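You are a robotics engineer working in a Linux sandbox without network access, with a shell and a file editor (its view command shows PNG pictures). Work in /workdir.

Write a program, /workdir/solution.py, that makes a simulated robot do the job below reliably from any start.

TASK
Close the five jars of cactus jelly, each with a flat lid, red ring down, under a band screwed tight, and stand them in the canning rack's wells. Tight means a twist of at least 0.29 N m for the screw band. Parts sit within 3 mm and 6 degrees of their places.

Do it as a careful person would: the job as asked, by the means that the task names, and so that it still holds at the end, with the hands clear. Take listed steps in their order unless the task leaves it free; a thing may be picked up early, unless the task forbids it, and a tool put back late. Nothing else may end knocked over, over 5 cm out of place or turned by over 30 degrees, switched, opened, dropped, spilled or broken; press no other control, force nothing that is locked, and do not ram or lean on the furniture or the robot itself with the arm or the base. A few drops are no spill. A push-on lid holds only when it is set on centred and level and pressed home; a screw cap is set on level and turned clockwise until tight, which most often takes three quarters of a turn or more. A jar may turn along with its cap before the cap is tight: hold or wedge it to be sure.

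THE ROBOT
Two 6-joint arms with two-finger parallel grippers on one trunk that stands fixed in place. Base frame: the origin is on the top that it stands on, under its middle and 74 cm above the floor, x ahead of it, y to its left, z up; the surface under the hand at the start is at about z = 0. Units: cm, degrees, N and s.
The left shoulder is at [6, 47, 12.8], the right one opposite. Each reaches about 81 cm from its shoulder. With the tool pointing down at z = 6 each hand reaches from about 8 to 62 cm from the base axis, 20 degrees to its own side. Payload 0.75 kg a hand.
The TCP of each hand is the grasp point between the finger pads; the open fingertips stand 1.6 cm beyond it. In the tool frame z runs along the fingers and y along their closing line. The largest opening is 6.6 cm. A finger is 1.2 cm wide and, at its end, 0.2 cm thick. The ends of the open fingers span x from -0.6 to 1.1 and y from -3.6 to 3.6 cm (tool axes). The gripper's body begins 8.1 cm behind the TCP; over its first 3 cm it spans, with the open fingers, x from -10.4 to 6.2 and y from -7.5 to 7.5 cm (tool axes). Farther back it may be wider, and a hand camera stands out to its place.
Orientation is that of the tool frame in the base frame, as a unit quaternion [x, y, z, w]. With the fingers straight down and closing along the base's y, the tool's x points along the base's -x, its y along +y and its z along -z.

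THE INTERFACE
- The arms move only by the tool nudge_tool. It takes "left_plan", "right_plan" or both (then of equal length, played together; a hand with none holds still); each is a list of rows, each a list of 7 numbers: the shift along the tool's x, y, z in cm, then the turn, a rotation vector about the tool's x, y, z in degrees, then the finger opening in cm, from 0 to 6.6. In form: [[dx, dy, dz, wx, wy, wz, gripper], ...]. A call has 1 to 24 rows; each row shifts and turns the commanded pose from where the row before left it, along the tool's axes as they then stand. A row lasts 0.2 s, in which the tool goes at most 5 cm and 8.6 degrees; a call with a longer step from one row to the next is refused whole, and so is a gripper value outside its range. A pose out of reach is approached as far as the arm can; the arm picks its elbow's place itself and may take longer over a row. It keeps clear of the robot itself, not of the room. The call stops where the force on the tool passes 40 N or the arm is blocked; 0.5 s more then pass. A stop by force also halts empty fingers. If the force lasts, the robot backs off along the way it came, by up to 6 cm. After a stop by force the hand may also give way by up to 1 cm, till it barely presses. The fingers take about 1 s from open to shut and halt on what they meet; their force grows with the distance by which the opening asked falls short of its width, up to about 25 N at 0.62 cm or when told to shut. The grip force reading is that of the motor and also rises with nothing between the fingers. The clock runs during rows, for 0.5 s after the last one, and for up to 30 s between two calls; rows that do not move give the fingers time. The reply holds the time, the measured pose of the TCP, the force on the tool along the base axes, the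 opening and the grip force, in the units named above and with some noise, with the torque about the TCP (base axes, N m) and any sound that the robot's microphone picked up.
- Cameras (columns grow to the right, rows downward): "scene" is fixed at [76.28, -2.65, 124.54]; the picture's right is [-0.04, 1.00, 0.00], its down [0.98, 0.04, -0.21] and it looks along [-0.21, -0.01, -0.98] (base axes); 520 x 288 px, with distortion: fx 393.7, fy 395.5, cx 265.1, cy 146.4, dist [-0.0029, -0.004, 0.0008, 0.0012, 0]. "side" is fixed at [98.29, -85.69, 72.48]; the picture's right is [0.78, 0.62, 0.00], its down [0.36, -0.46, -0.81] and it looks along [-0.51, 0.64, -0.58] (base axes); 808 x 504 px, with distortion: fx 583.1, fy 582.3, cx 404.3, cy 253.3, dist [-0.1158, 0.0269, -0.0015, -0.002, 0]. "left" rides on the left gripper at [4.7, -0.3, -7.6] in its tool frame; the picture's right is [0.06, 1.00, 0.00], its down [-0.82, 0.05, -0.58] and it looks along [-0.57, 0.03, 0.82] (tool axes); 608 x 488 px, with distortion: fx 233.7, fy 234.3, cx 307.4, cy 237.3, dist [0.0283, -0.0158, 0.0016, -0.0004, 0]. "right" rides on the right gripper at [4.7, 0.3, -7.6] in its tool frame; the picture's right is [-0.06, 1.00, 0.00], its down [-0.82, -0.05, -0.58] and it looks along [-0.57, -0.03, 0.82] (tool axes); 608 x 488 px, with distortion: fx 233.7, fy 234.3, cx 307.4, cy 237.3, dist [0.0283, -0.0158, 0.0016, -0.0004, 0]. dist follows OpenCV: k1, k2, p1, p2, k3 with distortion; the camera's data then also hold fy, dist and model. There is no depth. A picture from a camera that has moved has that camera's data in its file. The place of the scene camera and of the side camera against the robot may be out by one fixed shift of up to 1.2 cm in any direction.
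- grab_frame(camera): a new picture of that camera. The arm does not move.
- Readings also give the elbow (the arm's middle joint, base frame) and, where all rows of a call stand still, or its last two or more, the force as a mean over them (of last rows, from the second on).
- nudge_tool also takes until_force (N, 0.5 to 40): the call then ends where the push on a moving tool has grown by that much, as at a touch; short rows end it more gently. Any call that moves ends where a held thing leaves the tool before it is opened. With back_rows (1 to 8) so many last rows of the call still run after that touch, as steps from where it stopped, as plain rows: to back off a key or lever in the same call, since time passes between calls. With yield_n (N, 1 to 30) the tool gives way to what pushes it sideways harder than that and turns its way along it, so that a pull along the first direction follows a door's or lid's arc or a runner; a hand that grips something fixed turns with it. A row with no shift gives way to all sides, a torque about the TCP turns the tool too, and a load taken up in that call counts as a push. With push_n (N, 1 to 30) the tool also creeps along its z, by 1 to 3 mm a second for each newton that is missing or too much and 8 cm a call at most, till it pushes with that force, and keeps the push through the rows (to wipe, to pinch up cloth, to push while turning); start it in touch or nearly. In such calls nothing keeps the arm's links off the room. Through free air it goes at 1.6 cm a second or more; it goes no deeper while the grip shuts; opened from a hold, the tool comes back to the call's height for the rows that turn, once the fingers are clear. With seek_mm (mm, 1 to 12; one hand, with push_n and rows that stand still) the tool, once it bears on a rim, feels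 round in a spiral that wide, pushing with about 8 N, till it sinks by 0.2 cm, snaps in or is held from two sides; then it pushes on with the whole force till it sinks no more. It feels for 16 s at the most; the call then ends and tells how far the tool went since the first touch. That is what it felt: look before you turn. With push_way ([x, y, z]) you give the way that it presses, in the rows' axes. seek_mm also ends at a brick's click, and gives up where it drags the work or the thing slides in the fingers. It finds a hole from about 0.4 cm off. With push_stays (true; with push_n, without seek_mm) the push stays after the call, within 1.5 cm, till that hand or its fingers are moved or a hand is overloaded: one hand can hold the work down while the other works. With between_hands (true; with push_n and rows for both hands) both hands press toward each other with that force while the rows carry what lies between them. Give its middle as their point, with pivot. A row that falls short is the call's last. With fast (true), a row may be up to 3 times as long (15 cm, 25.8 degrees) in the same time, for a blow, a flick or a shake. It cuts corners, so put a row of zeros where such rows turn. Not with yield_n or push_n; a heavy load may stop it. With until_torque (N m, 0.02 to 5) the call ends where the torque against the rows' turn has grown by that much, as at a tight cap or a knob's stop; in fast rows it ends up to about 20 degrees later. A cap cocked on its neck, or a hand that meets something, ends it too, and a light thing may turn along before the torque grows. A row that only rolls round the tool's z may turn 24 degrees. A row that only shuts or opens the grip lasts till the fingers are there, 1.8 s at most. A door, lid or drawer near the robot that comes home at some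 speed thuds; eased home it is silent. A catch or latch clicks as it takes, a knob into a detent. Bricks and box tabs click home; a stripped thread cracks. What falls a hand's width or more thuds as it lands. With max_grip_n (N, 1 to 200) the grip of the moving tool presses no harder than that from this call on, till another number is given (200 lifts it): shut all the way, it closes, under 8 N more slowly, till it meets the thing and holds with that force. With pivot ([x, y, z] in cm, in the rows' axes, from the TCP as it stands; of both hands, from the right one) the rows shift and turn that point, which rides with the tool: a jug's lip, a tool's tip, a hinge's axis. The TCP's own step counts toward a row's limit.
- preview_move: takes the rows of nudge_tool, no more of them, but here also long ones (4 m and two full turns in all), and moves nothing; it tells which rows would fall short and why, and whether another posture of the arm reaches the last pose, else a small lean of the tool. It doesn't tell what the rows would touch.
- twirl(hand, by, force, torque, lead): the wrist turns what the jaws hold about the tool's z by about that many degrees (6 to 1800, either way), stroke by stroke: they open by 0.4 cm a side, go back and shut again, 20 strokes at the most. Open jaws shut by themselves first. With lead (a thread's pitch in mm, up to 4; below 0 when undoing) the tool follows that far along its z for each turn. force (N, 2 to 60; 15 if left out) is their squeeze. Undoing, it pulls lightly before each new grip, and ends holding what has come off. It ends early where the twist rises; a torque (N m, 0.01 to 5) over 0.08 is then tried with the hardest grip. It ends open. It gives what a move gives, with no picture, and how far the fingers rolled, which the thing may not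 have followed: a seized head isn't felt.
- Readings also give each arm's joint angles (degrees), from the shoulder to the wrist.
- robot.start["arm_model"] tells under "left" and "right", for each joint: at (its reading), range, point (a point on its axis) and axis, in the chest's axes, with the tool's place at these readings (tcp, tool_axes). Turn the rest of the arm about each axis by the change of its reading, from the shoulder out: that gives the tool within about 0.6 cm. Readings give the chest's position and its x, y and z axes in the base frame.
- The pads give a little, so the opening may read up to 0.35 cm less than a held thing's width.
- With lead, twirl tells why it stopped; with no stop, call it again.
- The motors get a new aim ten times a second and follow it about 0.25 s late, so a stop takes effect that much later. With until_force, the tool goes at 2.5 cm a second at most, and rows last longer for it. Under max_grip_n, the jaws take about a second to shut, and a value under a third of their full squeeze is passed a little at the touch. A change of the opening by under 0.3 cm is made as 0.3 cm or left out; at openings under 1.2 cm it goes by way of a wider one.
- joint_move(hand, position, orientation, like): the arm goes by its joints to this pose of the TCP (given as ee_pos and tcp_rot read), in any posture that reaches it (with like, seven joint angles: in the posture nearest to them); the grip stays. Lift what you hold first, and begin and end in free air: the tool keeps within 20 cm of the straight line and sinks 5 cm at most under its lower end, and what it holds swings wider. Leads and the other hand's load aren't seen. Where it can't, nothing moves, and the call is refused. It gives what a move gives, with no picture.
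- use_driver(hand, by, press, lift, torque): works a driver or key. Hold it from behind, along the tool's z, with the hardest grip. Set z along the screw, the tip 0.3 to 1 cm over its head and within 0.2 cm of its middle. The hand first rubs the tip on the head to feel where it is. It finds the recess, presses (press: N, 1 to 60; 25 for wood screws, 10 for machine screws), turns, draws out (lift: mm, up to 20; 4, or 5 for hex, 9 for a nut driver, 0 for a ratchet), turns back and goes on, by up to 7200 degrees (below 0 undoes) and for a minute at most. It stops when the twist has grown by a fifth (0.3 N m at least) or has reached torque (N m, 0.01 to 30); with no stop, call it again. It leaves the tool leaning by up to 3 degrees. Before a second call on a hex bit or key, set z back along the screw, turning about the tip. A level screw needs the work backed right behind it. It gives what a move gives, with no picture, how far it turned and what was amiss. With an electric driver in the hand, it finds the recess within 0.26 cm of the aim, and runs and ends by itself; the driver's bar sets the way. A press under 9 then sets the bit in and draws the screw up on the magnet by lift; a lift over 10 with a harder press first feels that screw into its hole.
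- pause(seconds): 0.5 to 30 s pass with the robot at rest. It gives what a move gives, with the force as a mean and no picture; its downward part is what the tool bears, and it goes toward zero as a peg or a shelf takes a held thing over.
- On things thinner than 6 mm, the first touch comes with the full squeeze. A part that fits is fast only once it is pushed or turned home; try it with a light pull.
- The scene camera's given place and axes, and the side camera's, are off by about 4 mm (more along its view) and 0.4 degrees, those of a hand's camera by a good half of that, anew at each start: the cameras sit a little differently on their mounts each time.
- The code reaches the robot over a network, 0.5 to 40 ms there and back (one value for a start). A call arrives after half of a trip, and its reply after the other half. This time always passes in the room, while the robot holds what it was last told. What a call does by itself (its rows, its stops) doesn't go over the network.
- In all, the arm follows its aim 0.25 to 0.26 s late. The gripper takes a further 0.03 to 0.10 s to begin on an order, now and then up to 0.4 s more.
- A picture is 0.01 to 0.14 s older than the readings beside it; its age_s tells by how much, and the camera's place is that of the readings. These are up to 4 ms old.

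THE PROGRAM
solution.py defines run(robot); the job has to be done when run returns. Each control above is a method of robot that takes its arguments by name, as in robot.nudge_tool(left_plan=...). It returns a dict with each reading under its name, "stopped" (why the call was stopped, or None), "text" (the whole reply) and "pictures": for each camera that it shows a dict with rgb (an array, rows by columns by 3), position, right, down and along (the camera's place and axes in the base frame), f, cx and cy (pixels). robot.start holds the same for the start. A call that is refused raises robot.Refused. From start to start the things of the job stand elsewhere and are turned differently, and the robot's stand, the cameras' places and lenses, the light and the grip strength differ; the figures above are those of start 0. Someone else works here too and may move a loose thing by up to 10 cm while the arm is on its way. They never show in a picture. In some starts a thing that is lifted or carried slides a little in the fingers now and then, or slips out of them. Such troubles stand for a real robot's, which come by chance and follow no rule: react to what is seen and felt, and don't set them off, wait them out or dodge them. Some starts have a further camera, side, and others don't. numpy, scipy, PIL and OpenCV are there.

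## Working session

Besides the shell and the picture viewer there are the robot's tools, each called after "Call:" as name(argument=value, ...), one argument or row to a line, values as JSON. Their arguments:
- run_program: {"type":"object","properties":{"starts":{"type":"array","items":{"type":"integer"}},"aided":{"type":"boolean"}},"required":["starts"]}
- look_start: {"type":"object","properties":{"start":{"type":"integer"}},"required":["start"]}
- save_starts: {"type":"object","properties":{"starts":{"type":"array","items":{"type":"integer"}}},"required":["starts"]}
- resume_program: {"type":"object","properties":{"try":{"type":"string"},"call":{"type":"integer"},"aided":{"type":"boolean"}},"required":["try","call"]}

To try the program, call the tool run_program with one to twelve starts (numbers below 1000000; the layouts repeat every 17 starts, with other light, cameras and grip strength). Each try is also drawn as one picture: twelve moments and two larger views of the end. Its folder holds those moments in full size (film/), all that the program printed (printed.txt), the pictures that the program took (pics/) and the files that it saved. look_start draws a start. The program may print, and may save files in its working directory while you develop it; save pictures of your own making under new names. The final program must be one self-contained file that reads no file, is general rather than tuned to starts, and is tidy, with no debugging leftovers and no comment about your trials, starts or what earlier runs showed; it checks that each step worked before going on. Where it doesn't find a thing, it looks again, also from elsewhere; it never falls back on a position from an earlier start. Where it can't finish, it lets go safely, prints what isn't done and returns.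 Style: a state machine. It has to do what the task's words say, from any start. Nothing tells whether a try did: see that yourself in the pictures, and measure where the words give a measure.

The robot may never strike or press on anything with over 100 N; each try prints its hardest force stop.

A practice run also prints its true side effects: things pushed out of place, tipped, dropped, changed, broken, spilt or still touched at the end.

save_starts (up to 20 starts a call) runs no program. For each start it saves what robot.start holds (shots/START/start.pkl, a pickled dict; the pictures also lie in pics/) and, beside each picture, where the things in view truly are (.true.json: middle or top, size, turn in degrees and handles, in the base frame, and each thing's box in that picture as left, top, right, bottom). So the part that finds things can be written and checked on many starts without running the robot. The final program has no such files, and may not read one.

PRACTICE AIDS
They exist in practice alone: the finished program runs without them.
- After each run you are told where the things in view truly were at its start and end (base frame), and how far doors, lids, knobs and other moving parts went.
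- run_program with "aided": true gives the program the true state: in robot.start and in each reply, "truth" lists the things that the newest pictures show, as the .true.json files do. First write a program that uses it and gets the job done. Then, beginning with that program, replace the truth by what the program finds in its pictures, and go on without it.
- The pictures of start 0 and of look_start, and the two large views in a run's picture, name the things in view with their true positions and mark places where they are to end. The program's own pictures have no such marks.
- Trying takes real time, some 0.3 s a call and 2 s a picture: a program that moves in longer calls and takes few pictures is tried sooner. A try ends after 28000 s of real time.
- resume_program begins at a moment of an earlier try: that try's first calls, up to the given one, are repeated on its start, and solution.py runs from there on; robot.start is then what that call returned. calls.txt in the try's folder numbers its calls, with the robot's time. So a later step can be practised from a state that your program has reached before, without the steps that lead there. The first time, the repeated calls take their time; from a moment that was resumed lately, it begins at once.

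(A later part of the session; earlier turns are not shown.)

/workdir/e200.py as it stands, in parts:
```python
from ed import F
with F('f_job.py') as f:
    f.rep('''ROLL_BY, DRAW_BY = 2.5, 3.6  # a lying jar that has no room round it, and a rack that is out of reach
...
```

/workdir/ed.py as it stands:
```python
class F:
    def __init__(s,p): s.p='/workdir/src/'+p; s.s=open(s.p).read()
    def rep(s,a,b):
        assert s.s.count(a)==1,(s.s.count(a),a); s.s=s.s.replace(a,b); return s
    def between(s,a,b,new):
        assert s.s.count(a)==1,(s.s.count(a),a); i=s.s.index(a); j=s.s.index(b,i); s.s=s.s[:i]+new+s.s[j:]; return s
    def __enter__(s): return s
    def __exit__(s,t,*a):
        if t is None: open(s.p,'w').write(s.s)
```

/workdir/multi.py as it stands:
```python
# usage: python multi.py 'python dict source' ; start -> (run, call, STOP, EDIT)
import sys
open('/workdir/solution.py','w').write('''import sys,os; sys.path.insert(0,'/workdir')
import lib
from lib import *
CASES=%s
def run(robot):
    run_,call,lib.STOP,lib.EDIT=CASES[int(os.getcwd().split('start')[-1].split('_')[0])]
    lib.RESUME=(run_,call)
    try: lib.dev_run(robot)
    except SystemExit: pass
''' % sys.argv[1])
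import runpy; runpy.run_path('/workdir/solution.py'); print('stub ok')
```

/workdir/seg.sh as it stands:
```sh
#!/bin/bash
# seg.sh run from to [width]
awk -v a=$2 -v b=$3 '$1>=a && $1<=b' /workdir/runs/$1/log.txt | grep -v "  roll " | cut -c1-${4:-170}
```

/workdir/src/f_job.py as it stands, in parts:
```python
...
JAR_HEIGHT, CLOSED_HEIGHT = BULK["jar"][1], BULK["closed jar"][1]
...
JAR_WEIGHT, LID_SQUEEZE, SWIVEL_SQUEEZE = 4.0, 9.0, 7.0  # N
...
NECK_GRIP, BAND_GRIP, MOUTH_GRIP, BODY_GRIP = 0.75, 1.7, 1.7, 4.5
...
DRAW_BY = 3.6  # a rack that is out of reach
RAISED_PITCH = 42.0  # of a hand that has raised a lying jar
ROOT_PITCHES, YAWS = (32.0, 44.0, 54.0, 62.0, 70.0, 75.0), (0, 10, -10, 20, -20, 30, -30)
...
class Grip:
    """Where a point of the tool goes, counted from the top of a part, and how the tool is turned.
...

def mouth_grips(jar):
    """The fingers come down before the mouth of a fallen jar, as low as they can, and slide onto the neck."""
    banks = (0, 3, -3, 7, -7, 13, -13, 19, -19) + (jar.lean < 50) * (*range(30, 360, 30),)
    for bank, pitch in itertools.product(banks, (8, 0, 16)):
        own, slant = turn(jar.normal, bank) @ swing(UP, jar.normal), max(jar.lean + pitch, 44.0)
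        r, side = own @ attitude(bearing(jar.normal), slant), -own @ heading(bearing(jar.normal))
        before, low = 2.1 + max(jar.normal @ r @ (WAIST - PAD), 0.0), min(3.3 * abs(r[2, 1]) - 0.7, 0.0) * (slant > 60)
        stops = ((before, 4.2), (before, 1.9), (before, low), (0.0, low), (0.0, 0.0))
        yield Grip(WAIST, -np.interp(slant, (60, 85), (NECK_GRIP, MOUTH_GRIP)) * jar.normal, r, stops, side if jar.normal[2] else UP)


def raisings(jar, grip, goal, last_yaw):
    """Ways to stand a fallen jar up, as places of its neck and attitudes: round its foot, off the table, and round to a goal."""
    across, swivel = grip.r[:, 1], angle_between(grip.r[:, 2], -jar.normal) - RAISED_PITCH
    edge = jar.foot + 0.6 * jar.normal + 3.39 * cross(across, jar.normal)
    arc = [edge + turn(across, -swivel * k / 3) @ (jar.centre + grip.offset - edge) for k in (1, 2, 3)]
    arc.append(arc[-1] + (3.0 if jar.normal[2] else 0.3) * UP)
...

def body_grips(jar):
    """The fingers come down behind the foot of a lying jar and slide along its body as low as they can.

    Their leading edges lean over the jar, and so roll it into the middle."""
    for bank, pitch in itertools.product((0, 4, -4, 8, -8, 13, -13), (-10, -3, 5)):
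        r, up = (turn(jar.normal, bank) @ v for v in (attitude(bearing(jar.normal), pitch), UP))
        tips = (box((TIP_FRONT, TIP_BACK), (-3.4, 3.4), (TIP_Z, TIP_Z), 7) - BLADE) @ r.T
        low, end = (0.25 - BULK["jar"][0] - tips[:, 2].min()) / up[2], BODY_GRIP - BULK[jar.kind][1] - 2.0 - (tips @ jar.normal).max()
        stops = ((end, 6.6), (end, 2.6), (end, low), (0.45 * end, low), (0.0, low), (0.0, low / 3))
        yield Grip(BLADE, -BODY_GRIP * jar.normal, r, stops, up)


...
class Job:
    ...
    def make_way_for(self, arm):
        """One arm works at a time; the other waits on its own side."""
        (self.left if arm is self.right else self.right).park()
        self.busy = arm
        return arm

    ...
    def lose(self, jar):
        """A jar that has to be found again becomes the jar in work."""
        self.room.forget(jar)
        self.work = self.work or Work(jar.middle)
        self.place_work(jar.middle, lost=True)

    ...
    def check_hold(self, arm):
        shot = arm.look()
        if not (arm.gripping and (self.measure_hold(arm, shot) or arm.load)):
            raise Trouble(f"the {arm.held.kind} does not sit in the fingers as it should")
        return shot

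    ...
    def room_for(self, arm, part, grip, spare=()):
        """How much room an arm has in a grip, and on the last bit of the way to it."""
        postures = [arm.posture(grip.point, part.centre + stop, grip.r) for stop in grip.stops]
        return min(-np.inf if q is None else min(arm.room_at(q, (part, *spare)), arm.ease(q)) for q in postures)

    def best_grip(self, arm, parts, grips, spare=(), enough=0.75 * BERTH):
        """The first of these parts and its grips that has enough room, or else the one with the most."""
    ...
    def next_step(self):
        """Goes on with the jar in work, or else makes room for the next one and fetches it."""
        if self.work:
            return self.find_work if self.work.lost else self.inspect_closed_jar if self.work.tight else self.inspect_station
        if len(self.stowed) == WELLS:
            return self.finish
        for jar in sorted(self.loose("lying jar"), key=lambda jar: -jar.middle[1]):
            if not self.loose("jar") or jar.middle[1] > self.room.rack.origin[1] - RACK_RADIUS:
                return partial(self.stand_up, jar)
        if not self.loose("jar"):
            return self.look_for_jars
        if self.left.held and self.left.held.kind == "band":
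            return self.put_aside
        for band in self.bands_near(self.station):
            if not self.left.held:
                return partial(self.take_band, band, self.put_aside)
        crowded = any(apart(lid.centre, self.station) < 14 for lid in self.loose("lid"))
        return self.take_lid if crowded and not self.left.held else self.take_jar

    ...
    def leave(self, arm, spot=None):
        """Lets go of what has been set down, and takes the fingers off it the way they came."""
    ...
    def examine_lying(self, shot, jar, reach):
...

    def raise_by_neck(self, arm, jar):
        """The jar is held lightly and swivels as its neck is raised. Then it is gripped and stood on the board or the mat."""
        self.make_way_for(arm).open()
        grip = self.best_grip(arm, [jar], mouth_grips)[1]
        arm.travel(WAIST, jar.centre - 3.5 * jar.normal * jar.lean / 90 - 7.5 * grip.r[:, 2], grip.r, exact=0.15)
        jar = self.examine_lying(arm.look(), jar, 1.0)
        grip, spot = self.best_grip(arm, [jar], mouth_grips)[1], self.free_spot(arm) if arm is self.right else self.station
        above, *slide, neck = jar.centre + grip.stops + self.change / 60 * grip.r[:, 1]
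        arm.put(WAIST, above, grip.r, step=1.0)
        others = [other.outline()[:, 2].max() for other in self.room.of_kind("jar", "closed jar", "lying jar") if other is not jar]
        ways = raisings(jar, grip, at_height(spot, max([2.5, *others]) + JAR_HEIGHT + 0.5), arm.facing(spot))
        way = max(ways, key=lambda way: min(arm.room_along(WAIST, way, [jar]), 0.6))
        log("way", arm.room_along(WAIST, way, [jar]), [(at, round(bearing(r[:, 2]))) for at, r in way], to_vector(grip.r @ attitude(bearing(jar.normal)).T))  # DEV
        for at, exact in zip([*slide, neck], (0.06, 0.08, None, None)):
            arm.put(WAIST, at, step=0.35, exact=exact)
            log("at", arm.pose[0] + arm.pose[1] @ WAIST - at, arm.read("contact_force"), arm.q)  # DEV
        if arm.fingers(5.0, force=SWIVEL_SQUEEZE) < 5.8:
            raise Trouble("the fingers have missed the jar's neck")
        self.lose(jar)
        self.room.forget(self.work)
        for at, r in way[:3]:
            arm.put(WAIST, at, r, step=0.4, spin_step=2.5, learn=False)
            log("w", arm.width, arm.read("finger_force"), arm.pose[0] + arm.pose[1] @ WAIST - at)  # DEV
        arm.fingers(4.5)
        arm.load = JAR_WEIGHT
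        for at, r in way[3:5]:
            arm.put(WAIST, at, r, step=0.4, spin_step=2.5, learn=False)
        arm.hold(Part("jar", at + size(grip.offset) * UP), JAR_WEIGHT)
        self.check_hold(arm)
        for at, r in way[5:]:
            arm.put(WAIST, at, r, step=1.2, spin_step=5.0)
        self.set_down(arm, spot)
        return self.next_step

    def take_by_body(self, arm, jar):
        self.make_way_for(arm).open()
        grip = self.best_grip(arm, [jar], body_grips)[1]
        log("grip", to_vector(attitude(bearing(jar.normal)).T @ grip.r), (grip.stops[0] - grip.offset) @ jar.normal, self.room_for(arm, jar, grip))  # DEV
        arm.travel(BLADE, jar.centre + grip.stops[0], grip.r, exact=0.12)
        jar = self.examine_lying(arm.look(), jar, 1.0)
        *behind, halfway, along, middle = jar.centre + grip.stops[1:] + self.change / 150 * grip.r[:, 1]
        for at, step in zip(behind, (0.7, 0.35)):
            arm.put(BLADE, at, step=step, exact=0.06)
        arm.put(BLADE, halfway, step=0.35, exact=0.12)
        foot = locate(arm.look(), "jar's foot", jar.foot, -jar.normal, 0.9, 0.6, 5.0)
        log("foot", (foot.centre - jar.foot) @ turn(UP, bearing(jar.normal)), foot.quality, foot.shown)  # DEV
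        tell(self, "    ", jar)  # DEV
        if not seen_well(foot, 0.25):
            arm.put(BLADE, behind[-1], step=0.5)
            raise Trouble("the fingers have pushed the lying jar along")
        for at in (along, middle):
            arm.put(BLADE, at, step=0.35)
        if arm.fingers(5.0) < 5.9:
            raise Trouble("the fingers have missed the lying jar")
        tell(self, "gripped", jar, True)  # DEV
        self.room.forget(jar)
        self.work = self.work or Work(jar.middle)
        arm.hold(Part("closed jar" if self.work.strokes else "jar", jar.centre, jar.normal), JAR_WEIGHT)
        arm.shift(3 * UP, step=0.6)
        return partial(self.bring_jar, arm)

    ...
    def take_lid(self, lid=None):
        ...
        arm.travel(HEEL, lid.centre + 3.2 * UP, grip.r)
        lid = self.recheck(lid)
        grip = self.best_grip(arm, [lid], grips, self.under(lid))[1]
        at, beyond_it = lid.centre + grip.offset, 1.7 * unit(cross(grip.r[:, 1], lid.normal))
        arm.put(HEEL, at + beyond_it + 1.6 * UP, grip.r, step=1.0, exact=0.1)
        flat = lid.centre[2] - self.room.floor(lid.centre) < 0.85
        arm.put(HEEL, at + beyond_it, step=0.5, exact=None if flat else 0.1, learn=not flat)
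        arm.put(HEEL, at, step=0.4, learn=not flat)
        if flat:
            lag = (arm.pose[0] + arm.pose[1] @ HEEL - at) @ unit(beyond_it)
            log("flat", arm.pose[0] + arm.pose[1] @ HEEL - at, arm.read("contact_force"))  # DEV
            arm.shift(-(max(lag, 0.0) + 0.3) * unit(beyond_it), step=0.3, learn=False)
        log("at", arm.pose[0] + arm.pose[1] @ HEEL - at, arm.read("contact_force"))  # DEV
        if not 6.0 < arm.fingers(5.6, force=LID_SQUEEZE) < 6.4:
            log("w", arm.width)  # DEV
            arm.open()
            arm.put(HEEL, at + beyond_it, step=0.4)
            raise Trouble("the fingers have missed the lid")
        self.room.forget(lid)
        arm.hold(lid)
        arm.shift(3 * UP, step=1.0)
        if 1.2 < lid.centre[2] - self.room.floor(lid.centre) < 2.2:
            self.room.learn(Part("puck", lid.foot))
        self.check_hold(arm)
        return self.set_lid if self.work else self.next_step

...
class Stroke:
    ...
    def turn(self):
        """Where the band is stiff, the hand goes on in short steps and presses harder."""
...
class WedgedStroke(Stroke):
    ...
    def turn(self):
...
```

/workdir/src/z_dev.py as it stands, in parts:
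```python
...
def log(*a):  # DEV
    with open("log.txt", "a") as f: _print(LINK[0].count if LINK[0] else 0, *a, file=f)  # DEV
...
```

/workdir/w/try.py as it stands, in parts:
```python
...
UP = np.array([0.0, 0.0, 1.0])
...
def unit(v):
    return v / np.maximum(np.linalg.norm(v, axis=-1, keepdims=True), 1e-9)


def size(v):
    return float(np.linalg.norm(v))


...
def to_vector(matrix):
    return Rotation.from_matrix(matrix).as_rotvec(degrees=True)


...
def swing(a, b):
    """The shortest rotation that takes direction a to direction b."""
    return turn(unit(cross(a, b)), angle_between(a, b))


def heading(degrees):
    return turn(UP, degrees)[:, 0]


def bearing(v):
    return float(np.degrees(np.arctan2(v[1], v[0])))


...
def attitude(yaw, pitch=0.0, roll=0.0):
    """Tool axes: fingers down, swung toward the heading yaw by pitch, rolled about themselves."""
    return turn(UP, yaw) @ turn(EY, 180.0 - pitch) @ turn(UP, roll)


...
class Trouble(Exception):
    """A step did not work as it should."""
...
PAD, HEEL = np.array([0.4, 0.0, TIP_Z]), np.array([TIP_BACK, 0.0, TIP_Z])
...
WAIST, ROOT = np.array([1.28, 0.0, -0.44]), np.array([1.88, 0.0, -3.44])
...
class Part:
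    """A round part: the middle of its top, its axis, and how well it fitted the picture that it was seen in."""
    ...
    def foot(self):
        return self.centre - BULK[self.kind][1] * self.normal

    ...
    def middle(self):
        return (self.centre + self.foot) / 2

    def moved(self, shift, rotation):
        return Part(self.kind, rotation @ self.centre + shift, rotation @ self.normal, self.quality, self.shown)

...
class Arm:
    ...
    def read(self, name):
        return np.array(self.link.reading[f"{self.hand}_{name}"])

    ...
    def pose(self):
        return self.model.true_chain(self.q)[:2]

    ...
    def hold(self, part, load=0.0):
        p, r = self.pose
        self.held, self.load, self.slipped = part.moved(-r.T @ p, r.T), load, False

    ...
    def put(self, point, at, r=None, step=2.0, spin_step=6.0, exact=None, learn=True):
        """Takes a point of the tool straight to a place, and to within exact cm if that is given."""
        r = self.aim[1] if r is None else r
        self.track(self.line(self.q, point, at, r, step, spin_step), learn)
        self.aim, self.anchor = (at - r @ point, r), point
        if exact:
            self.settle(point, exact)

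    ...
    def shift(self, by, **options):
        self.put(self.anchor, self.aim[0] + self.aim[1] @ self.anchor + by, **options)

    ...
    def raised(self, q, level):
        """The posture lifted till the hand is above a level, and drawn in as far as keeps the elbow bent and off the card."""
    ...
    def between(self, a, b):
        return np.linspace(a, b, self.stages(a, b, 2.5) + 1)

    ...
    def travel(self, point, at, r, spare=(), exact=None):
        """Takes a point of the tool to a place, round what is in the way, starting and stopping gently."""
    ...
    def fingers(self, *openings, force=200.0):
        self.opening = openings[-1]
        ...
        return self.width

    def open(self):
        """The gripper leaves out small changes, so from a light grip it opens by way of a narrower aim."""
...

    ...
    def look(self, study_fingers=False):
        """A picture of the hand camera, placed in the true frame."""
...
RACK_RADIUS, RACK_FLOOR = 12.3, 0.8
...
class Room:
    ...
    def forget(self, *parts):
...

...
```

```bash
cd /workdir && ./seg.sh 097_start226 100 260 220
```

```text
111 == put_aside t 196 real 223
114 hold lid q 0.61 0.88 moved [-0.08 -0.05  0.04] 0.4 w 6.19 5.6 ahead/up [-1.59  1.09] True
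114 hold lid [45.08 42.74  5.  ] lean 0.3 q 0.61 0.88 | true [45.5, 42.6, 4.6] d [-0.42  0.14  0.22] tilt 1
122 == next_step t 215 real 262
122 == find_work t 215 real 262
124 look left [41.38 10.85  4.  ] None
124 found lying jar [29.75  2.61  3.4 ] lean 90.0 q 0.74 0.59 | true [32.8, -1.1, 3.4] d [-0.11 -0.09 -0.  ] tilt 90
124 == next_step t 219 real 267
124 == stand_up t 219 real 267
127 lying lying jar [29.85  2.66  3.4 ] lean 90.0 q 0.52 1.00 | true [32.8, -1.1, 3.4] d [-0.03 -0.05 -0.  ] tilt 90
127 == push_clear t 228 real 280
127 push [-1.98 -1.52  0.  ] gain -3.63 (True, np.float64(-3.1332396664984463))
127 push [ 1.98  1.52 -0.  ] gain 0.30 (True, np.float64(0.7990177514350945))
127 push [-3.35  4.36  0.  ] gain -3.60 (True, np.float64(-3.0979209999821697))
132 pushed left [0.23 0.01 0.35] [ 0.8 -2.2  3.2]
134 pushed left [-0.84 -0.72  0.96] [ 0.  -6.6  1.5]
135 pushed left [ 0.83  0.47 -0.33] [ 0.3  1.9 -4.2]
135 Trouble: the fingers had no room round the fallen jar
135 == regroup t 266 real 334
137 == next_step t 270 real 338
137 == find_work t 270 real 338
139 look left [34.76  0.38  4.  ] None
139 found lying jar [30.92  3.5   3.4 ] lean 90.0 q 0.66 0.80 | true [33.9, -0.2, 3.4] d [ 0.01 -0.05 -0.  ] tilt 90
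139 == next_step t 273 real 344
139 == stand_up t 273 real 344
142 lying lying jar [30.83  3.45  3.4 ] lean 90.0 q 0.50 1.00 | true [33.9, -0.2, 3.4] d [-0.03 -0.06 -0.  ] tilt 90
142 == push_clear t 283 real 359
142 push [-1.93 -1.58  0.  ] gain -3.44 (True, np.float64(-2.941164896240413))
142 push [ 1.93  1.58 -0.  ] gain 0.35 (True, np.float64(0.85))
142 push [-3.48  4.26  0.  ] gain -3.41 (True, np.float64(-2.905210470009958))
149 pushed left [-0.14  0.05 -0.32] [ 1.9 -2.7  2.7]
151 pushed left [ 0.07 -0.41  1.05] [-2.6  3.   1.3]
152 pushed left [-0.13  0.13 -0.25] [-0.1  1.7 -4.5]
152 Trouble: the fingers had no room round the fallen jar
152 == regroup t 324 real 407
154 == next_step t 328 real 409
154 == find_work t 328 real 409
156 look left [35.8   1.32  4.  ] None
156 found lying jar [32.87  5.07  3.4 ] lean 90.0 q 0.59 1.00 | true [35.9, 1.3, 3.4] d [-0.06 -0.   -0.  ] tilt 90
156 == next_step t 332 real 414
156 == stand_up t 332 real 414
159 lying lying jar [32.87  5.06  3.4 ] lean 90.0 q 0.71 1.00 | true [35.9, 1.3, 3.4] d [-0.05 -0.01 -0.  ] tilt 90
159 == push_clear t 336 real 422
159 push [-1.96 -1.55  0.  ] gain -1.44 (True, np.float64(-0.9432316505747069))
159 push [ 1.96  1.55 -0.  ] gain 0.55 (True, np.float64(1.0497560146689655))
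159 push [-3.41  4.31  0.  ] gain -2.54 (True, np.float64(-2.044238519944946))
163 pushed left [-0.07  0.32 -0.24] [ 1.9 -2.   2.6]
165 pushed left [-0.41 -0.18  0.17] [ 4.3 -9.9 -1.8]
166 pushed left [ 0.2  -0.05  0.02] [ 0.8  0.4 -4.3]
166 Trouble: the fingers had no room round the fallen jar
166 == regroup t 370 real 461
168 == next_step t 374 real 464
168 == find_work t 374 real 464
170 look left [37.81  2.84  4.  ] None
170 found lying jar [34.68  6.55  3.4 ] lean 90.0 q 0.53 1.00 | true [37.7, 2.7, 3.4] d [-0.03  0.09 -0.  ] tilt 90
170 == next_step t 376 real 468
170 == stand_up t 376 real 468
173 lying lying jar [34.67  6.55  3.4 ] lean 90.0 q 0.59 1.00 | true [37.7, 2.7, 3.4] d [-0.03  0.1  -0.  ] tilt 90
173 == raise_by_neck t 381 real 473
173   ! little room left 0.13
177 lying lying jar [34.6   6.43  3.4 ] lean 90.0 q 0.50 1.00 | true [37.7, 2.7, 3.4] d [-0.13 -0.03  0.  ] tilt 90
177   ! little room left 0.11
178 way -0.30000000000000004 [(array([36.18,  3.65,  5.5 ]), 70), (array([37.19,  1.79,  7.04]), 70), (array([38.58, -0.27,  7.84]), 70), (array([38.58, -0.27,  8.14]), 70), (array([38.58, -0.27, 11.  ]), -160), (array([
180 at [0.03 0.01 0.01] [-1.9  2.4 -2.2] [  59.87   36.91   70.62  -11.83   82.2  -166.57]
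183 at [ 0.06 -0.03  0.01] [ 4.1 -5.6  0.6] [  59.88   38.29   71.97  -12.     79.43 -166.42]
184 at [0.02 0.07 0.01] [-6.4 11.4 -1.1] [  59.55   42.55   64.12  -11.91   82.98 -167.56]
185 at [0.06 0.01 0.05] [-6.2 10.7  0.2] [  59.55   42.74   63.69  -11.92   83.3  -167.59]
187 w 6.26 8.0 [-0.27  0.11 -0.44]
188 w 6.23 6.9 [-0.13 -0.1  -0.28]
189 w 6.23 6.9 [-0.12 -0.38  0.14]
192   ! 192 ['row 15 (row 15: the arm is stretched; short by 0.4 cm and 6.0 degrees)']
193   ! 193 ['row 5 (row 5: the arm is stretched; short by 1.0 cm and 1.0 degrees)']
194 hold jar q 0.13 0.79 moved [ 0.3  -0.01 -0.16] 1.8 w 6.19 32.3 ahead/up [-0.87  6.13] True
194 hold jar q 0.13 0.79 moved [ 0.3  -0.01 -0.16] 1.8 w 6.19 32.3 ahead/up [-0.87  6.13] True
195   ! 195 ['row 5 (row 5: joint 6 at its end (1 is at the shoulder); short by 0.2 cm and 8.0 degrees)']
197   ! 197 ['row 3 (row 3: joint 6 at its end (1 is at the shoulder); short by 0.7 cm and 6.0 degrees)']
203 route 0.0 False 4 2.42
206 hold jar q 0.19 0.79 moved [-0.22  0.39 -0.03] 6.1 w 6.16 31.1 ahead/up [-1.11  6.25] True
206 hold jar q 0.18 0.72 moved [-0.4   1.07 -0.09] 12.5 w 6.16 31.1 ahead/up [-1.71  6.19] True
209   ! stop 209 ['left_ee_pos: [42.2, 8.96, 8.71]', 'left_contact_force: [-1.7, 2.4, -0.7]', 'left_gripper_width: 6.12', 'left_elbow: [19.5, 32.81, 36.3]', "left joints allow a turn about the tool's z of: [170.0, -170.0
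209 Trouble: stopped in row 15 (left hand): the force on the tool passed its limit at 40 N (the readings are from after the stop)
209 == regroup t 460 real 595
210 == bring_jar t 462 real 599
210 route 0.0 False 4 4.70
212 hold jar q 0.17 0.78 moved [-0.25  0.35 -0.05] 7.7 w 6.09 29.2 ahead/up [-1.08  6.23] True
212 hold jar q 0.17 0.78 moved [-0.25  0.35 -0.05] 7.7 w 6.09 29.2 ahead/up [-1.08  6.23] True
221 Trouble: the jar has stayed in the fingers
221 == regroup t 478 real 631
222 == bring_jar t 481 real 634
222 route 0.0 False 4 4.60
224 hold jar q 0.19 0.82 moved [ 0.14 -0.38 -0.77] 8.5 w 6.54 32.5 ahead/up [-0.19  5.53] True
224 hold jar q 0.27 0.75 moved [ 0.17  0.38 -0.91] 19.5 w 6.54 32.5 ahead/up [-0.72  5.38] True
233 Trouble: the jar has stayed in the fingers
233 == regroup t 496 real 663
```

```bash
cd /workdir && cat > e201.py <<'EOF'
from ed import F
with F('f_job.py') as f:
    f.between('def mouth_grips(jar):','def body_grips(jar):','''def mouth_grips(jar):
    """The fingers come down before the mouth of a fallen jar, as low as they can, slide onto the neck and raise it round the foot."""
    banks = (0, 3, -3, 7, -7, 13, -13, 19, -19) + (jar.lean < 50) * (*range(30, 360, 30),)
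    for bank, pitch in itertools.product(banks, (8, 0, 16)):
        own, slant = turn(jar.normal, bank) @ swing(UP, jar.normal), max(jar.lean + pitch, RAISED_SLANT)
        r, side = own @ attitude(bearing(jar.normal), slant), -own @ heading(bearing(jar.normal))
        before, low = 2.1 + max(jar.normal @ r @ (WAIST - PAD), 0.0), min(3.3 * abs(r[2, 1]) - 0.7, 0.0) * (slant > 60)
        stops = ((before, 4.2), (before, 1.9), (before, low), (0.0, low), (0.0, 0.0))
        grip = Grip(WAIST, -np.interp(slant, (60, 85), (NECK_GRIP, MOUTH_GRIP)) * jar.normal, r, stops, side if jar.normal[2] else UP)
        edge = (0.6 - JAR_HEIGHT) * jar.normal - 3.39 * side
        arc = [edge + turn(r[:, 1], (RAISED_SLANT - slant) * k / 3) @ (grip.offset - edge) for k in (1, 2, 3)]
        grip.stops += [*arc, arc[-1] + 3.5 * UP]
        yield grip


''')
    f.rep('RAISED_PITCH = 42.0  # of a hand that has raised a lying jar','RAISED_SLANT = 42.0  # between the fingers and a jar that they have raised by its neck')
    f.between('    def raise_by_neck(','    def take_by_body(','''    def raise_by_neck(self, arm, jar):
        """The jar is held lightly and swivels as its neck is raised. Then it is gripped hard and lifted."""
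        self.make_way_for(arm).open()
        grip = self.best_grip(arm, [jar], mouth_grips)[1]
        arm.travel(WAIST, jar.centre - 3.5 * jar.normal * jar.lean / 90 - 7.5 * grip.r[:, 2], grip.r, exact=0.15)
        jar = self.examine_lying(arm.look(), jar, 1.0)
        grip = self.best_grip(arm, [jar], mouth_grips)[1]
        above, *stops, lifted = jar.centre + grip.stops + self.change / 60 * grip.r[:, 1]
        log("grip", to_vector(grip.r @ attitude(bearing(jar.normal)).T), self.room_for(arm, jar, grip))  # DEV
        arm.put(WAIST, above, grip.r, step=1.0)
        for at, exact in zip(stops, (0.06, 0.08, None, None)):
            arm.put(WAIST, at, step=0.35, exact=exact)
            log("at", arm.pose[0] + arm.pose[1] @ WAIST - at, arm.read("contact_force"), arm.q)  # DEV
        self.lose(jar)
        if arm.fingers(5.0, force=SWIVEL_SQUEEZE) < 5.8:
            raise Trouble("the fingers have missed the jar's neck")
        self.room.forget(self.work)
        for at in stops[4:]:
            arm.put(WAIST, at, step=0.4, learn=False)
            log("w", arm.width, arm.read("finger_force"), arm.pose[0] + arm.pose[1] @ WAIST - at)  # DEV
        arm.fingers(4.5)
        axis = attitude(0.0, RAISED_SLANT)[2]
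        arm.hold(Part("jar", WAIST + size(grip.offset) * axis, axis).moved(*arm.pose), JAR_WEIGHT)
        arm.put(WAIST, lifted, step=0.5, learn=False)
        self.check_hold(arm)
        return partial(self.bring_jar, arm, True)

''')
    f.rep('jar.middle[1] > self.room.rack.origin[1] - RACK_RADIUS:','jar.middle[1] > self.room.rack.origin[1] - RACK_RADIUS - 7:')
    f.between('''        if flat:
            lag = ''','''        log("at", arm.pose[0] + arm.pose[1] @ HEEL - at''','''        lag = (arm.pose[0] + arm.pose[1] @ HEEL - at) @ unit(beyond_it)
        if flat and lag > 0.2:
            log("flat", arm.pose[0] + arm.pose[1] @ HEEL - at, arm.read("contact_force"))  # DEV
            arm.shift(-lag * unit(beyond_it), step=0.3, learn=False)
''')
    f.rep('''        if not 6.0 < arm.fingers(5.6, force=LID_SQUEEZE) < 6.4:
            log("w", arm.width)  # DEV
            arm.open()
            arm.put(HEEL, at + beyond_it, step=0.4)
            raise Trouble("the fingers have missed the lid")
        self.room.forget(lid)
        arm.hold(lid)
''','''        self.room.forget(lid)
        arm.hold(lid)
        if not 6.0 < arm.fingers(5.6, force=LID_SQUEEZE) < 6.4:
            log("w", arm.width)  # DEV
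            self.leave(arm)
            raise Trouble("the fingers have missed the lid")
''')
EOF
python e201.py && python build.py w/try.py && python multi.py '{236:("095_start236",123,lambda j,n: n=="take_band" and j.work is not None or j.troubles>5,lambda j: j.room.forget(*[l for l in j.loose("lid") if l.centre[2]>2])),
226:("097_start226",170,lambda j,n: n=="take_band" and j.work is not None or j.troubles>9,None),
231:("095_start231",1015,lambda j,n: len(j.stowed)==4 or j.troubles>8,None)}'; grep -n "room_along" src/*.py
```

```text
2471 lines; longest 175
stub ok
src/c_arm.py:261:    def room_along(self, point, poses, spare):
src/c_arm.py:451:            way = max(ways, key=lambda way: min(self.room_along(WAIST, way, [self.room.rack, *self.room.parts]), 0.8))
```

Call:
resume_program(
  try="095_start236",
  call=123,
  aided=true,
)

```text
start 236: the program ran to its end; ended at 492 s after 151 calls; force stops 0; side effects: none; picture: runs/098_start236/film.png
truly, at the start (base frame, cm): canning rack middle [47.9, -4.5, 1.9], turned 91.0 degrees; jelly jar middle [31.8, -34.9, 5.8], turned 115.0 degrees; flat lid middle [60.5, 16.0, 2.4], turned 92.0 degrees; jelly jar middle [47.0, -23.3, 5.8], turned -22.0 degrees; flat lid middle [60.1, 26.4, 2.4], turned 92.0 degrees; jelly jar middle [56.6, -48.6, 5.8], turned -134.0 degrees; flat lid middle [59.6, 36.8, 2.4], turned 92.0 degrees; jelly jar middle [44.9, -58.4, 3.4], turned -177.0 degrees; flat lid middle [59.2, 47.2, 2.4], turned 92.0 degrees; jelly jar middle [33.1, -58.5, 3.4], turned 1.0 degrees; flat lid middle [49.3, 20.7, 2.4], turned 92.0 degrees; screw band middle [38.5, 15.0, 1.8], turned 92.0 degrees; screw band middle [38.1, 25.4, 1.8], turned 92.0 degrees; screw band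 middle [37.8, 38.3, 1.8], turned 86.0 degrees; screw band middle [30.8, 51.1, 1.4], turned -2.0 degrees; screw band middle [41.9, 49.5, 1.8], turned 66.0 degrees
truly, at the end (base frame, cm): canning rack middle [47.9, -4.3, 1.9], turned 91.0 degrees; jelly jar middle [37.1, 14.1, 5.8], turned 175.0 degrees; flat lid middle [60.5, 16.0, 2.4], turned 92.0 degrees; jelly jar middle [50.9, -10.6, 8.6], turned -49.0 degrees; flat lid middle [60.1, 26.4, 2.4], turned 92.0 degrees; jelly jar middle [56.6, -48.6, 5.8], turned -134.0 degrees; flat lid middle [59.6, 36.8, 2.4], turned 92.0 degrees; jelly jar middle [44.9, -58.4, 3.4], turned -177.0 degrees; flat lid middle [59.2, 47.2, 2.4], turned 92.0 degrees; jelly jar middle [33.1, -58.5, 3.4], turned 1.0 degrees; flat lid middle [37.1, 14.1, 10.6], turned 72.0 degrees; screw band middle [48.8, 39.2, 1.8], turned 128.0 degrees; screw band middle [38.1, 25.4, 1.8], turned 92.0 degrees; screw band middle [37.8, 38.3, 1.8], turned 86.0 degrees; screw band middle [30.8, 51.1, 1.4], turned -2.0 degrees; screw band middle [41.9, 49.5, 1.8], turned 66.0 degrees
172 Trouble: stopped in row 14 (right hand): the held thing left the tool
178 Trouble: the jar is not where it was
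```

Call:
resume_program(
  try="097_start226",
  call=170,
  aided=true,
)

```text
start 226: the program ran to its end; ended at 642 s after 68 calls; force stops 0; side effects: none; picture: runs/099_start226/film.png
truly, at the start (base frame, cm): canning rack middle [48.9, -11.1, 1.9], turned 87.0 degrees; jelly jar middle [49.4, -53.8, 5.8], turned -8.0 degrees; flat lid middle [64.0, 13.1, 2.4], turned 92.0 degrees; jelly jar middle [60.7, -30.5, 5.8], turned 121.0 degrees; flat lid middle [63.6, 23.5, 2.4], turned 92.0 degrees; jelly jar middle [60.8, -51.4, 5.8], turned 140.0 degrees; flat lid middle [63.3, 33.9, 2.4], turned 92.0 degrees; jelly jar middle [39.4, -52.1, 5.8], turned -86.0 degrees; flat lid middle [63.0, 44.3, 2.4], turned 92.0 degrees; jelly jar middle [42.0, -37.1, 5.8], turned 132.0 degrees; flat lid middle [52.8, 17.9, 2.4], turned 92.0 degrees; screw band middle [39.4, 10.7, 1.8], turned -171.0 degrees; screw band middle [35.4, 22.6, 1.7], turned -179.0 degrees; screw band middle [41.3, 33.2, 1.8], turned 92.0 degrees; screw band middle [36.4, 45.8, 1.6], turned -128.0 degrees; screw band middle [52.9, 37.8, 1.8], turned 75.0 degrees
truly, at the end (base frame, cm): canning rack middle [48.9, -11.1, 1.9], turned 87.0 degrees; jelly jar middle [49.4, -53.8, 5.8], turned -8.0 degrees; flat lid middle [64.0, 13.1, 2.4], turned 92.0 degrees; jelly jar middle [37.5, 2.5, 3.4], turned 40.0 degrees; flat lid middle [63.6, 23.5, 2.4], turned 92.0 degrees; jelly jar middle [60.8, -51.4, 5.8], turned 140.0 degrees; flat lid middle [63.3, 33.9, 2.4], turned 92.0 degrees; jelly jar middle [39.4, -52.1, 5.8], turned -86.0 degrees; flat lid middle [63.0, 44.3, 2.4], turned 92.0 degrees; jelly jar middle [42.0, -37.1, 5.8], turned 132.0 degrees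; flat lid middle [45.6, 43.3, 1.2], turned 139.0 degrees; screw band middle [48.2, 26.4, 1.8], turned -149.0 degrees; screw band middle [35.4, 22.7, 1.7], turned -179.0 degrees; screw band middle [41.3, 33.2, 1.8], turned 92.0 degrees; screw band middle [36.4, 45.8, 1.6], turned -128.0 degrees; screw band middle [53.0, 37.8, 1.8], turned 74.0 degrees
180 Trouble: the fingers had no room round the fallen jar
194 Trouble: the fingers had no room round the fallen jar
207 Trouble: the fingers had no room round the fallen jar
221 Trouble: the fingers had no room round the fallen jar
235 Trouble: the fingers had no room round the fallen jar
238 Not done: 5 of the jars do not stand closed in the rack.
```

```bash
cd /workdir; ./seg.sh 098_start236 120 280 190
```

```text
123 == find_work t 212 real 1
126 look right [ 47.23 -22.81   4.  ] None
126 found lying jar [ 47.74 -15.42   9.25] lean 46.3 q 0.68 1.00 | true [47.8, -18.9, 5.4] d [-0.24  0.02  0.54] tilt 48
126 == next_step t 218 real 14
126 == stand_up t 218 real 14
128 lying lying jar [ 47.56 -15.4    9.75] lean 45.0 q 0.57 1.00 | true [47.8, -18.9, 5.4] d [-0.38  0.11  0.95] tilt 48
128 == raise_by_neck t 226 real 21
130 lying lying jar [ 47.81 -15.33   8.72] lean 48.2 q 0.49 0.84 | true [47.8, -18.9, 5.4] d [-0.2  -0.01  0.12] tilt 48
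130 grip [ 7.99 -0.46  0.  ] 2.443471432536958
133 at [-0.06 -0.17 -0.26] [6.4 5.3 1.2] [ 36.07  34.3   62.77   5.11  78.11 -47.29]
136 at [0.17 0.03 0.32] [-4.2 -3.9 -2.6] [ 37.58  36.96  59.7    3.9   78.02 -46.07]
137 at [-0.36  0.13 -0.04] [ 9.2  7.7 -1.7] [ 36.28  34.33  68.23   4.63  72.5  -48.44]
138 at [0.06 0.08 0.07] [-9.3 -5.8 -1.4] [ 35.84  34.81  67.19   4.99  72.91 -48.95]
140 w 6.3 8.0 [-0.11  0.25  0.18]
141 w 6.3 7.6 [-0.14  0.49  0.26]
142 w 6.22 5.5 [-0.39  0.61  0.3 ]
145 hold jar q 0.52 0.49 moved [ 0.02 -0.29 -0.06] 1.3 w 6.19 27.0 ahead/up [-0.56  2.48] True
145 hold jar [ 47.69 -17.85  13.21] lean 33.4 q 0.52 0.49 | true [47.8, -20.5, 9.2] d [-0.18  0.01  0.01] tilt 34
145 == bring_jar t 249 real 55
145 route 0.0 False 4 1.77
147 hold jar q 0.55 0.49 moved [ 0.02  0.01 -0.02] 0.3 w 6.19 27.2 ahead/up [-1.78  1.77] True
147 hold jar [ 48.82 -26.09  13.32] lean 0.9 q 0.55 0.49 | true [49.0, -26.2, 8.5] d [-0.26  0.09  0.02] tilt 1
156 == next_step t 264 real 81
156 == take_jar t 264 real 81
158 examine jar [ 49.42 -26.06  10.61] lean 0.6 q 0.90 1.00 | true [49.6, -26.2, 5.8] d [-0.14  0.18  0.01] tilt 0
161 examine jar [ 49.42 -26.04  10.62] lean 0.2 q 0.59 1.00 | true [49.6, -26.2, 5.8] d [-0.2   0.16  0.02] tilt 0
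167 at [-0.05 -0.03 -0.17] [ 0.8 -0.1  2.3]
170 hold jar q 0.60 0.43 moved [-0.02 -0.08  0.03] 0.4 w 6.22 28.1 ahead/up [-1.8   1.98] True
170 hold jar [ 49.46 -25.97  13.91] lean 0.6 q 0.60 0.43 | true [49.7, -26.0, 9.1] d [-0.27  0.06  0.01] tilt 0
170 == bring_jar t 282 real 104
170 route 6.2 False 4 1.15
172   ! stop 172 ['right_ee_pos: [49.01, -5.15, 16.57]', 'right_contact_force: [-1.2, -1.3, -0.5]', 'right_gripper_width: 4.98', 'right_elbow: [19.01, -36.1, 38.3]', "right joints allow a tu
172 Trouble: stopped in row 14 (right hand): the held thing left the tool
172 == regroup t 288 real 114
174 == next_step t 290 real 116
174 == find_work t 290 real 116
176 look right [48.36 -6.51  4.  ] ('jar', array([ 50.82, -10.52,  13.35]), 1.057760851329905, np.float64(0.8395061728395061), np.float64(0.9878048780487805))
176 == next_step t 293 real 120
176 == take_jar t 293 real 120
178 examine jar [ 50.79 -10.48  13.37] lean 1.2 q 0.86 1.00 | true [50.9, -10.6, 8.6] d [-0.07  0.21 -0.03] tilt 0
178 Trouble: the jar is not where it was
178 == regroup t 296 real 130
178 == take_stock t 296 real 130
181 new lid [59.   47.25  2.6 ] lean 1.1 q 0.81 1.00 | true [59.2, 47.2, 2.4] d [-0.2   0.05  0.02] tilt 0
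181 new lid [59.96 26.27  2.57] lean 3.5 q 0.40 1.00 | true [60.1, 26.4, 2.4] d [-0.13 -0.13 -0.01] tilt 0
189 new lid [59.42 36.71  2.76] lean 0.4 q 0.90 1.00 | true [59.6, 36.8, 2.4] d [-0.18 -0.09  0.18] tilt 0
191 new lid [60.29 15.99  2.73] lean 0.7 q 0.85 1.00 | true [60.5, 16.0, 2.4] d [-0.21 -0.01  0.15] tilt 0
194 new lying jar [ 44.91 -63.01   3.4 ] lean 90.0 q 0.65 0.87 | true [44.9, -58.4, 3.4] d [-0.18  0.19 -0.  ] tilt 90
196 new lying jar [ 33.   -63.32   3.4 ] lean 90.0 q 0.65 0.69 | true [33.1, -58.5, 3.4] d [-0.11 -0.02 -0.  ] tilt 90
196 new lying jar [ 44.96 -63.19   3.4 ] lean 90.0 q 0.66 1.00 | true [44.9, -58.4, 3.4] d [ 0.    0.01 -0.  ] tilt 90
200 new lying jar [ 32.95 -63.21   3.4 ] lean 90.0 q 0.63 0.75 | true [33.1, -58.5, 3.4] d [-0.07  0.09 -0.  ] tilt 90
200 new lying jar [ 45.06 -63.09   3.4 ] lean 90.0 q 0.65 1.00 | true [44.9, -58.4, 3.4] d [-0.04  0.1   0.  ] tilt 90
206 new lying jar [ 44.9  -63.05   3.4 ] lean 90.0 q 0.43 0.59 | true [44.9, -58.4, 3.4] d [-0.16  0.15  0.  ] tilt 90
212 == next_step t 398 real 278
212 == take_jar t 398 real 278
214 new lying jar [ 44.64 -62.98   3.4 ] lean 90.0 q 0.52 0.84 | true [44.9, -58.4, 3.4] d [-0.29  0.22 -0.  ] tilt 90
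214 examine jar [ 31.69 -34.78  10.51] lean 1.0 q 0.94 1.00 | true [31.8, -34.9, 5.8] d [-0.02  0.13 -0.09] tilt 0
218 examine jar [ 31.6  -34.81  10.63] lean 0.5 q 0.60 1.00 | true [31.8, -34.9, 5.8] d [-0.17  0.12  0.03] tilt 0
228 at [0.08 0.06 0.05] [0.7 0.3 4. ]
231 hold jar q 0.60 0.43 moved [0.12 0.04 0.03] 0.4 w 6.21 28.4 ahead/up [-1.76  1.71] True
231 hold jar [ 31.56 -34.79  13.78] lean 0.5 q 0.60 0.43 | true [31.6, -34.9, 8.9] d [-0.08  0.12  0.08] tilt 0
231 == bring_jar t 430 real 318
231 route 0.0 False 4 0.69
234 hold jar q 0.61 0.43 moved [ 0.06 -0.06 -0.01] 0.3 w 6.21 28.2 ahead/up [-1.81  1.68] True
234 hold jar [37.12 14.13 14.13] lean 0.6 q 0.61 0.43 | true [37.3, 14.1, 9.2] d [-0.15  0.06  0.13] tilt 1
242 == next_step t 449 real 342
242 == inspect_station t 449 real 342
245 work shows jar off 0.18 rise -0.01 lean 1.7
245 top jar [36.93 14.13 10.59] lean 1.7 q 0.67 1.00 | true [37.1, 14.1, 5.8] d [-0.07 -0.06 -0.  ] tilt 0
245 == take_lid t 458 real 349
248 examine lid [46.52 29.63  1.47] lean 0.5 q 0.77 1.00 | true [46.7, 29.6, 1.2] d [-0.18  0.02  0.09] tilt 0
252 at [ 0.1  -0.1   0.23] [ 6.9 -3.5 -2. ]
255 hold lid q 0.70 0.97 moved [-0.11 -0.08  0.05] 0.3 w 6.3 8.0 ahead/up [-1.06  0.23] True
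255 hold lid [46.38 29.58  4.53] lean 0.2 q 0.70 0.97 | true [46.6, 29.5, 4.2] d [-0.22  0.08  0.15] tilt 0
255 == set_lid t 471 real 369
258 hold lid q 0.68 0.97 moved [ 0.05 -0.03 -0.01] 1.0 w 6.3 7.9 ahead/up [-1.01  0.22] True
258 hold lid [38.58 12.31 14.7 ] lean 0.9 q 0.68 0.97 | true [38.8, 12.3, 14.5] d [-0.22  0.01  0.02] tilt 0
258 under it [0.03 0.   0.05] q 0.70 0.24
265 above [0.06 0.01 0.04]
266 lowered [ 0.08  0.04 -0.05] [-0.7  0.5  2.1]
271 == inspect_station t 490 real 401
274 work shows lid off 0.06 rise 0.22 lean 0.1
274 top lid [36.9  14.13 10.82] lean 0.1 q 0.84 1.00 | true [37.1, 14.1, 10.6] d [-0.2   0.03  0.04] tilt 0
274 == take_band t 492 real 404
```

```bash
cd /workdir && ./seg.sh 099_start226 100 260 200
```

```text
170 == stand_up t 376 real 170
173 lying lying jar [34.67  6.53  3.4 ] lean 90.0 q 0.66 1.00 | true [37.7, 2.7, 3.4] d [-0.06  0.06 -0.  ] tilt 90
173 == push_clear t 379 real 180
173 push [-1.96 -1.55  0.  ] gain 0.35 (True, np.float64(0.85))
173 push [ 1.96  1.55 -0.  ] gain 0.35 (True, np.float64(0.85))
173 push [-3.4   4.32  0.  ] gain 0.35 (True, np.float64(0.85))
177 pushed left [-0.02 -0.11  0.15] [ 0.8 -1.7  3.4]
179 pushed left [0.69 0.44 0.28] [-2.2  5.8  1.9]
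180 pushed left [-0.59 -0.64 -0.14] [-0.7 -0.1 -4.8]
180 Trouble: the fingers had no room round the fallen jar
180 == regroup t 424 real 242
182 == next_step t 427 real 245
182 == find_work t 427 real 245
184 look left [35.67  1.22  4.  ] None
184 found lying jar [33.76  5.75  3.4 ] lean 90.0 q 0.59 1.00 | true [36.8, 2.0, 3.4] d [-0.05 -0.   -0.  ] tilt 90
184 == next_step t 429 real 251
184 == stand_up t 429 real 251
187 lying lying jar [33.75  5.76  3.4 ] lean 90.0 q 0.69 1.00 | true [36.8, 2.0, 3.4] d [-0.06  0.01 -0.  ] tilt 90
187 == push_clear t 434 real 262
187 push [-1.95 -1.56  0.  ] gain 0.28 (True, np.float64(0.779325055250947))
187 push [ 1.95  1.56 -0.  ] gain 0.36 (True, np.float64(0.8638062964330757))
187 push [-3.43  4.3   0.  ] gain -0.47 (True, np.float64(0.029036238939453507))
191 pushed left [0.06 0.03 0.08] [ 0.1 -1.1  2.6]
193 pushed left [-0.77 -0.6   0.48] [  4.4 -12.5   1.5]
194 pushed left [ 0.55  0.5  -0.22] [ 0.8  1.  -3.7]
194 Trouble: the fingers had no room round the fallen jar
194 == regroup t 477 real 322
196 == next_step t 480 real 325
196 == find_work t 480 real 325
198 look left [38.7   3.57  4.  ] None
198 found lying jar [34.55  6.45  3.4 ] lean 90.0 q 0.56 1.00 | true [37.6, 2.6, 3.4] d [-0.02  0.12 -0.  ] tilt 90
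198 == next_step t 482 real 329
198 == stand_up t 482 real 329
201 lying lying jar [34.57  6.4   3.4 ] lean 90.0 q 0.63 1.00 | true [37.6, 2.6, 3.4] d [ 0.01  0.09 -0.  ] tilt 90
201 == push_clear t 487 real 341
201 push [-1.94 -1.58  0.  ] gain 0.35 (True, np.float64(0.85))
201 push [ 1.94  1.58 -0.  ] gain 0.35 (True, np.float64(0.85))
201 push [-3.48  4.26  0.  ] gain 0.35 (True, np.float64(0.85))
204 pushed left [ 0.18 -0.06  0.16] [ 1.6 -0.8  2.2]
206 pushed left [0.53 0.3  0.15] [-5.2 10.3  0.2]
207 pushed left [-0.41 -0.13 -0.17] [-0.3 -0.4 -4.9]
207 Trouble: the fingers had no room round the fallen jar
207 == regroup t 530 real 399
209 == next_step t 534 real 403
209 == find_work t 534 real 403
211 look left [35.67  1.1   4.  ] None
211 found lying jar [33.63  5.58  3.4 ] lean 90.0 q 0.57 1.00 | true [36.6, 1.8, 3.4] d [ 0.04  0.04 -0.  ] tilt 90
211 == next_step t 536 real 407
211 == stand_up t 536 real 407
214 lying lying jar [33.63  5.61  3.4 ] lean 90.0 q 0.65 1.00 | true [36.6, 1.8, 3.4] d [ 0.04  0.07 -0.  ] tilt 90
214 == push_clear t 540 real 418
214 push [-1.95 -1.57  0.  ] gain 0.24 (True, np.float64(0.7385606228286313))
214 push [ 1.95  1.57 -0.  ] gain 0.45 (True, np.float64(0.9510814314092534))
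214 push [-3.45  4.28  0.  ] gain -1.09 (True, np.float64(-0.5870338921213651))
218 pushed left [-0.03  0.02 -0.05] [ 0.9 -1.8  3.4]
220 pushed left [-0.61 -0.45  0.44] [  4.8 -12.3   0.3]
221 pushed left [ 0.37  0.32 -0.29] [-0.6  0.5 -3.9]
221 Trouble: the fingers had no room round the fallen jar
221 == regroup t 582 real 471
223 == next_step t 585 real 474
223 == find_work t 585 real 474
225 look left [38.59  3.44  4.  ] None
225 found lying jar [34.39  6.15  3.4 ] lean 90.0 q 0.55 1.00 | true [37.4, 2.4, 3.4] d [ 0.    0.02 -0.  ] tilt 90
225 == next_step t 587 real 478
225 == stand_up t 587 real 478
228 lying lying jar [34.38  6.16  3.4 ] lean 90.0 q 0.57 1.00 | true [37.4, 2.4, 3.4] d [ 0.01  0.03 -0.  ] tilt 90
228 == push_clear t 592 real 488
228 push [-1.94 -1.57  0.  ] gain 0.13 (True, np.float64(0.6277160848307914))
228 push [ 1.94  1.57 -0.  ] gain 0.35 (True, np.float64(0.85))
228 push [-3.46  4.27  0.  ] gain 0.35 (True, np.float64(0.85))
232 pushed left [-0.15  0.23  0.06] [ 1.6 -1.9  3.7]
234 pushed left [-1.24 -0.91  0.5 ] [-1.1 -6.7 -0.6]
235 pushed left [ 0.79  0.52 -0.17] [ 0.4  0.6 -5.9]
235 Trouble: the fingers had no room round the fallen jar
235 == regroup t 634 real 550
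237 == finish t 637 real 553
238 == report t 642 real 557
238 Not done: 5 of the jars do not stand closed in the rack.
```

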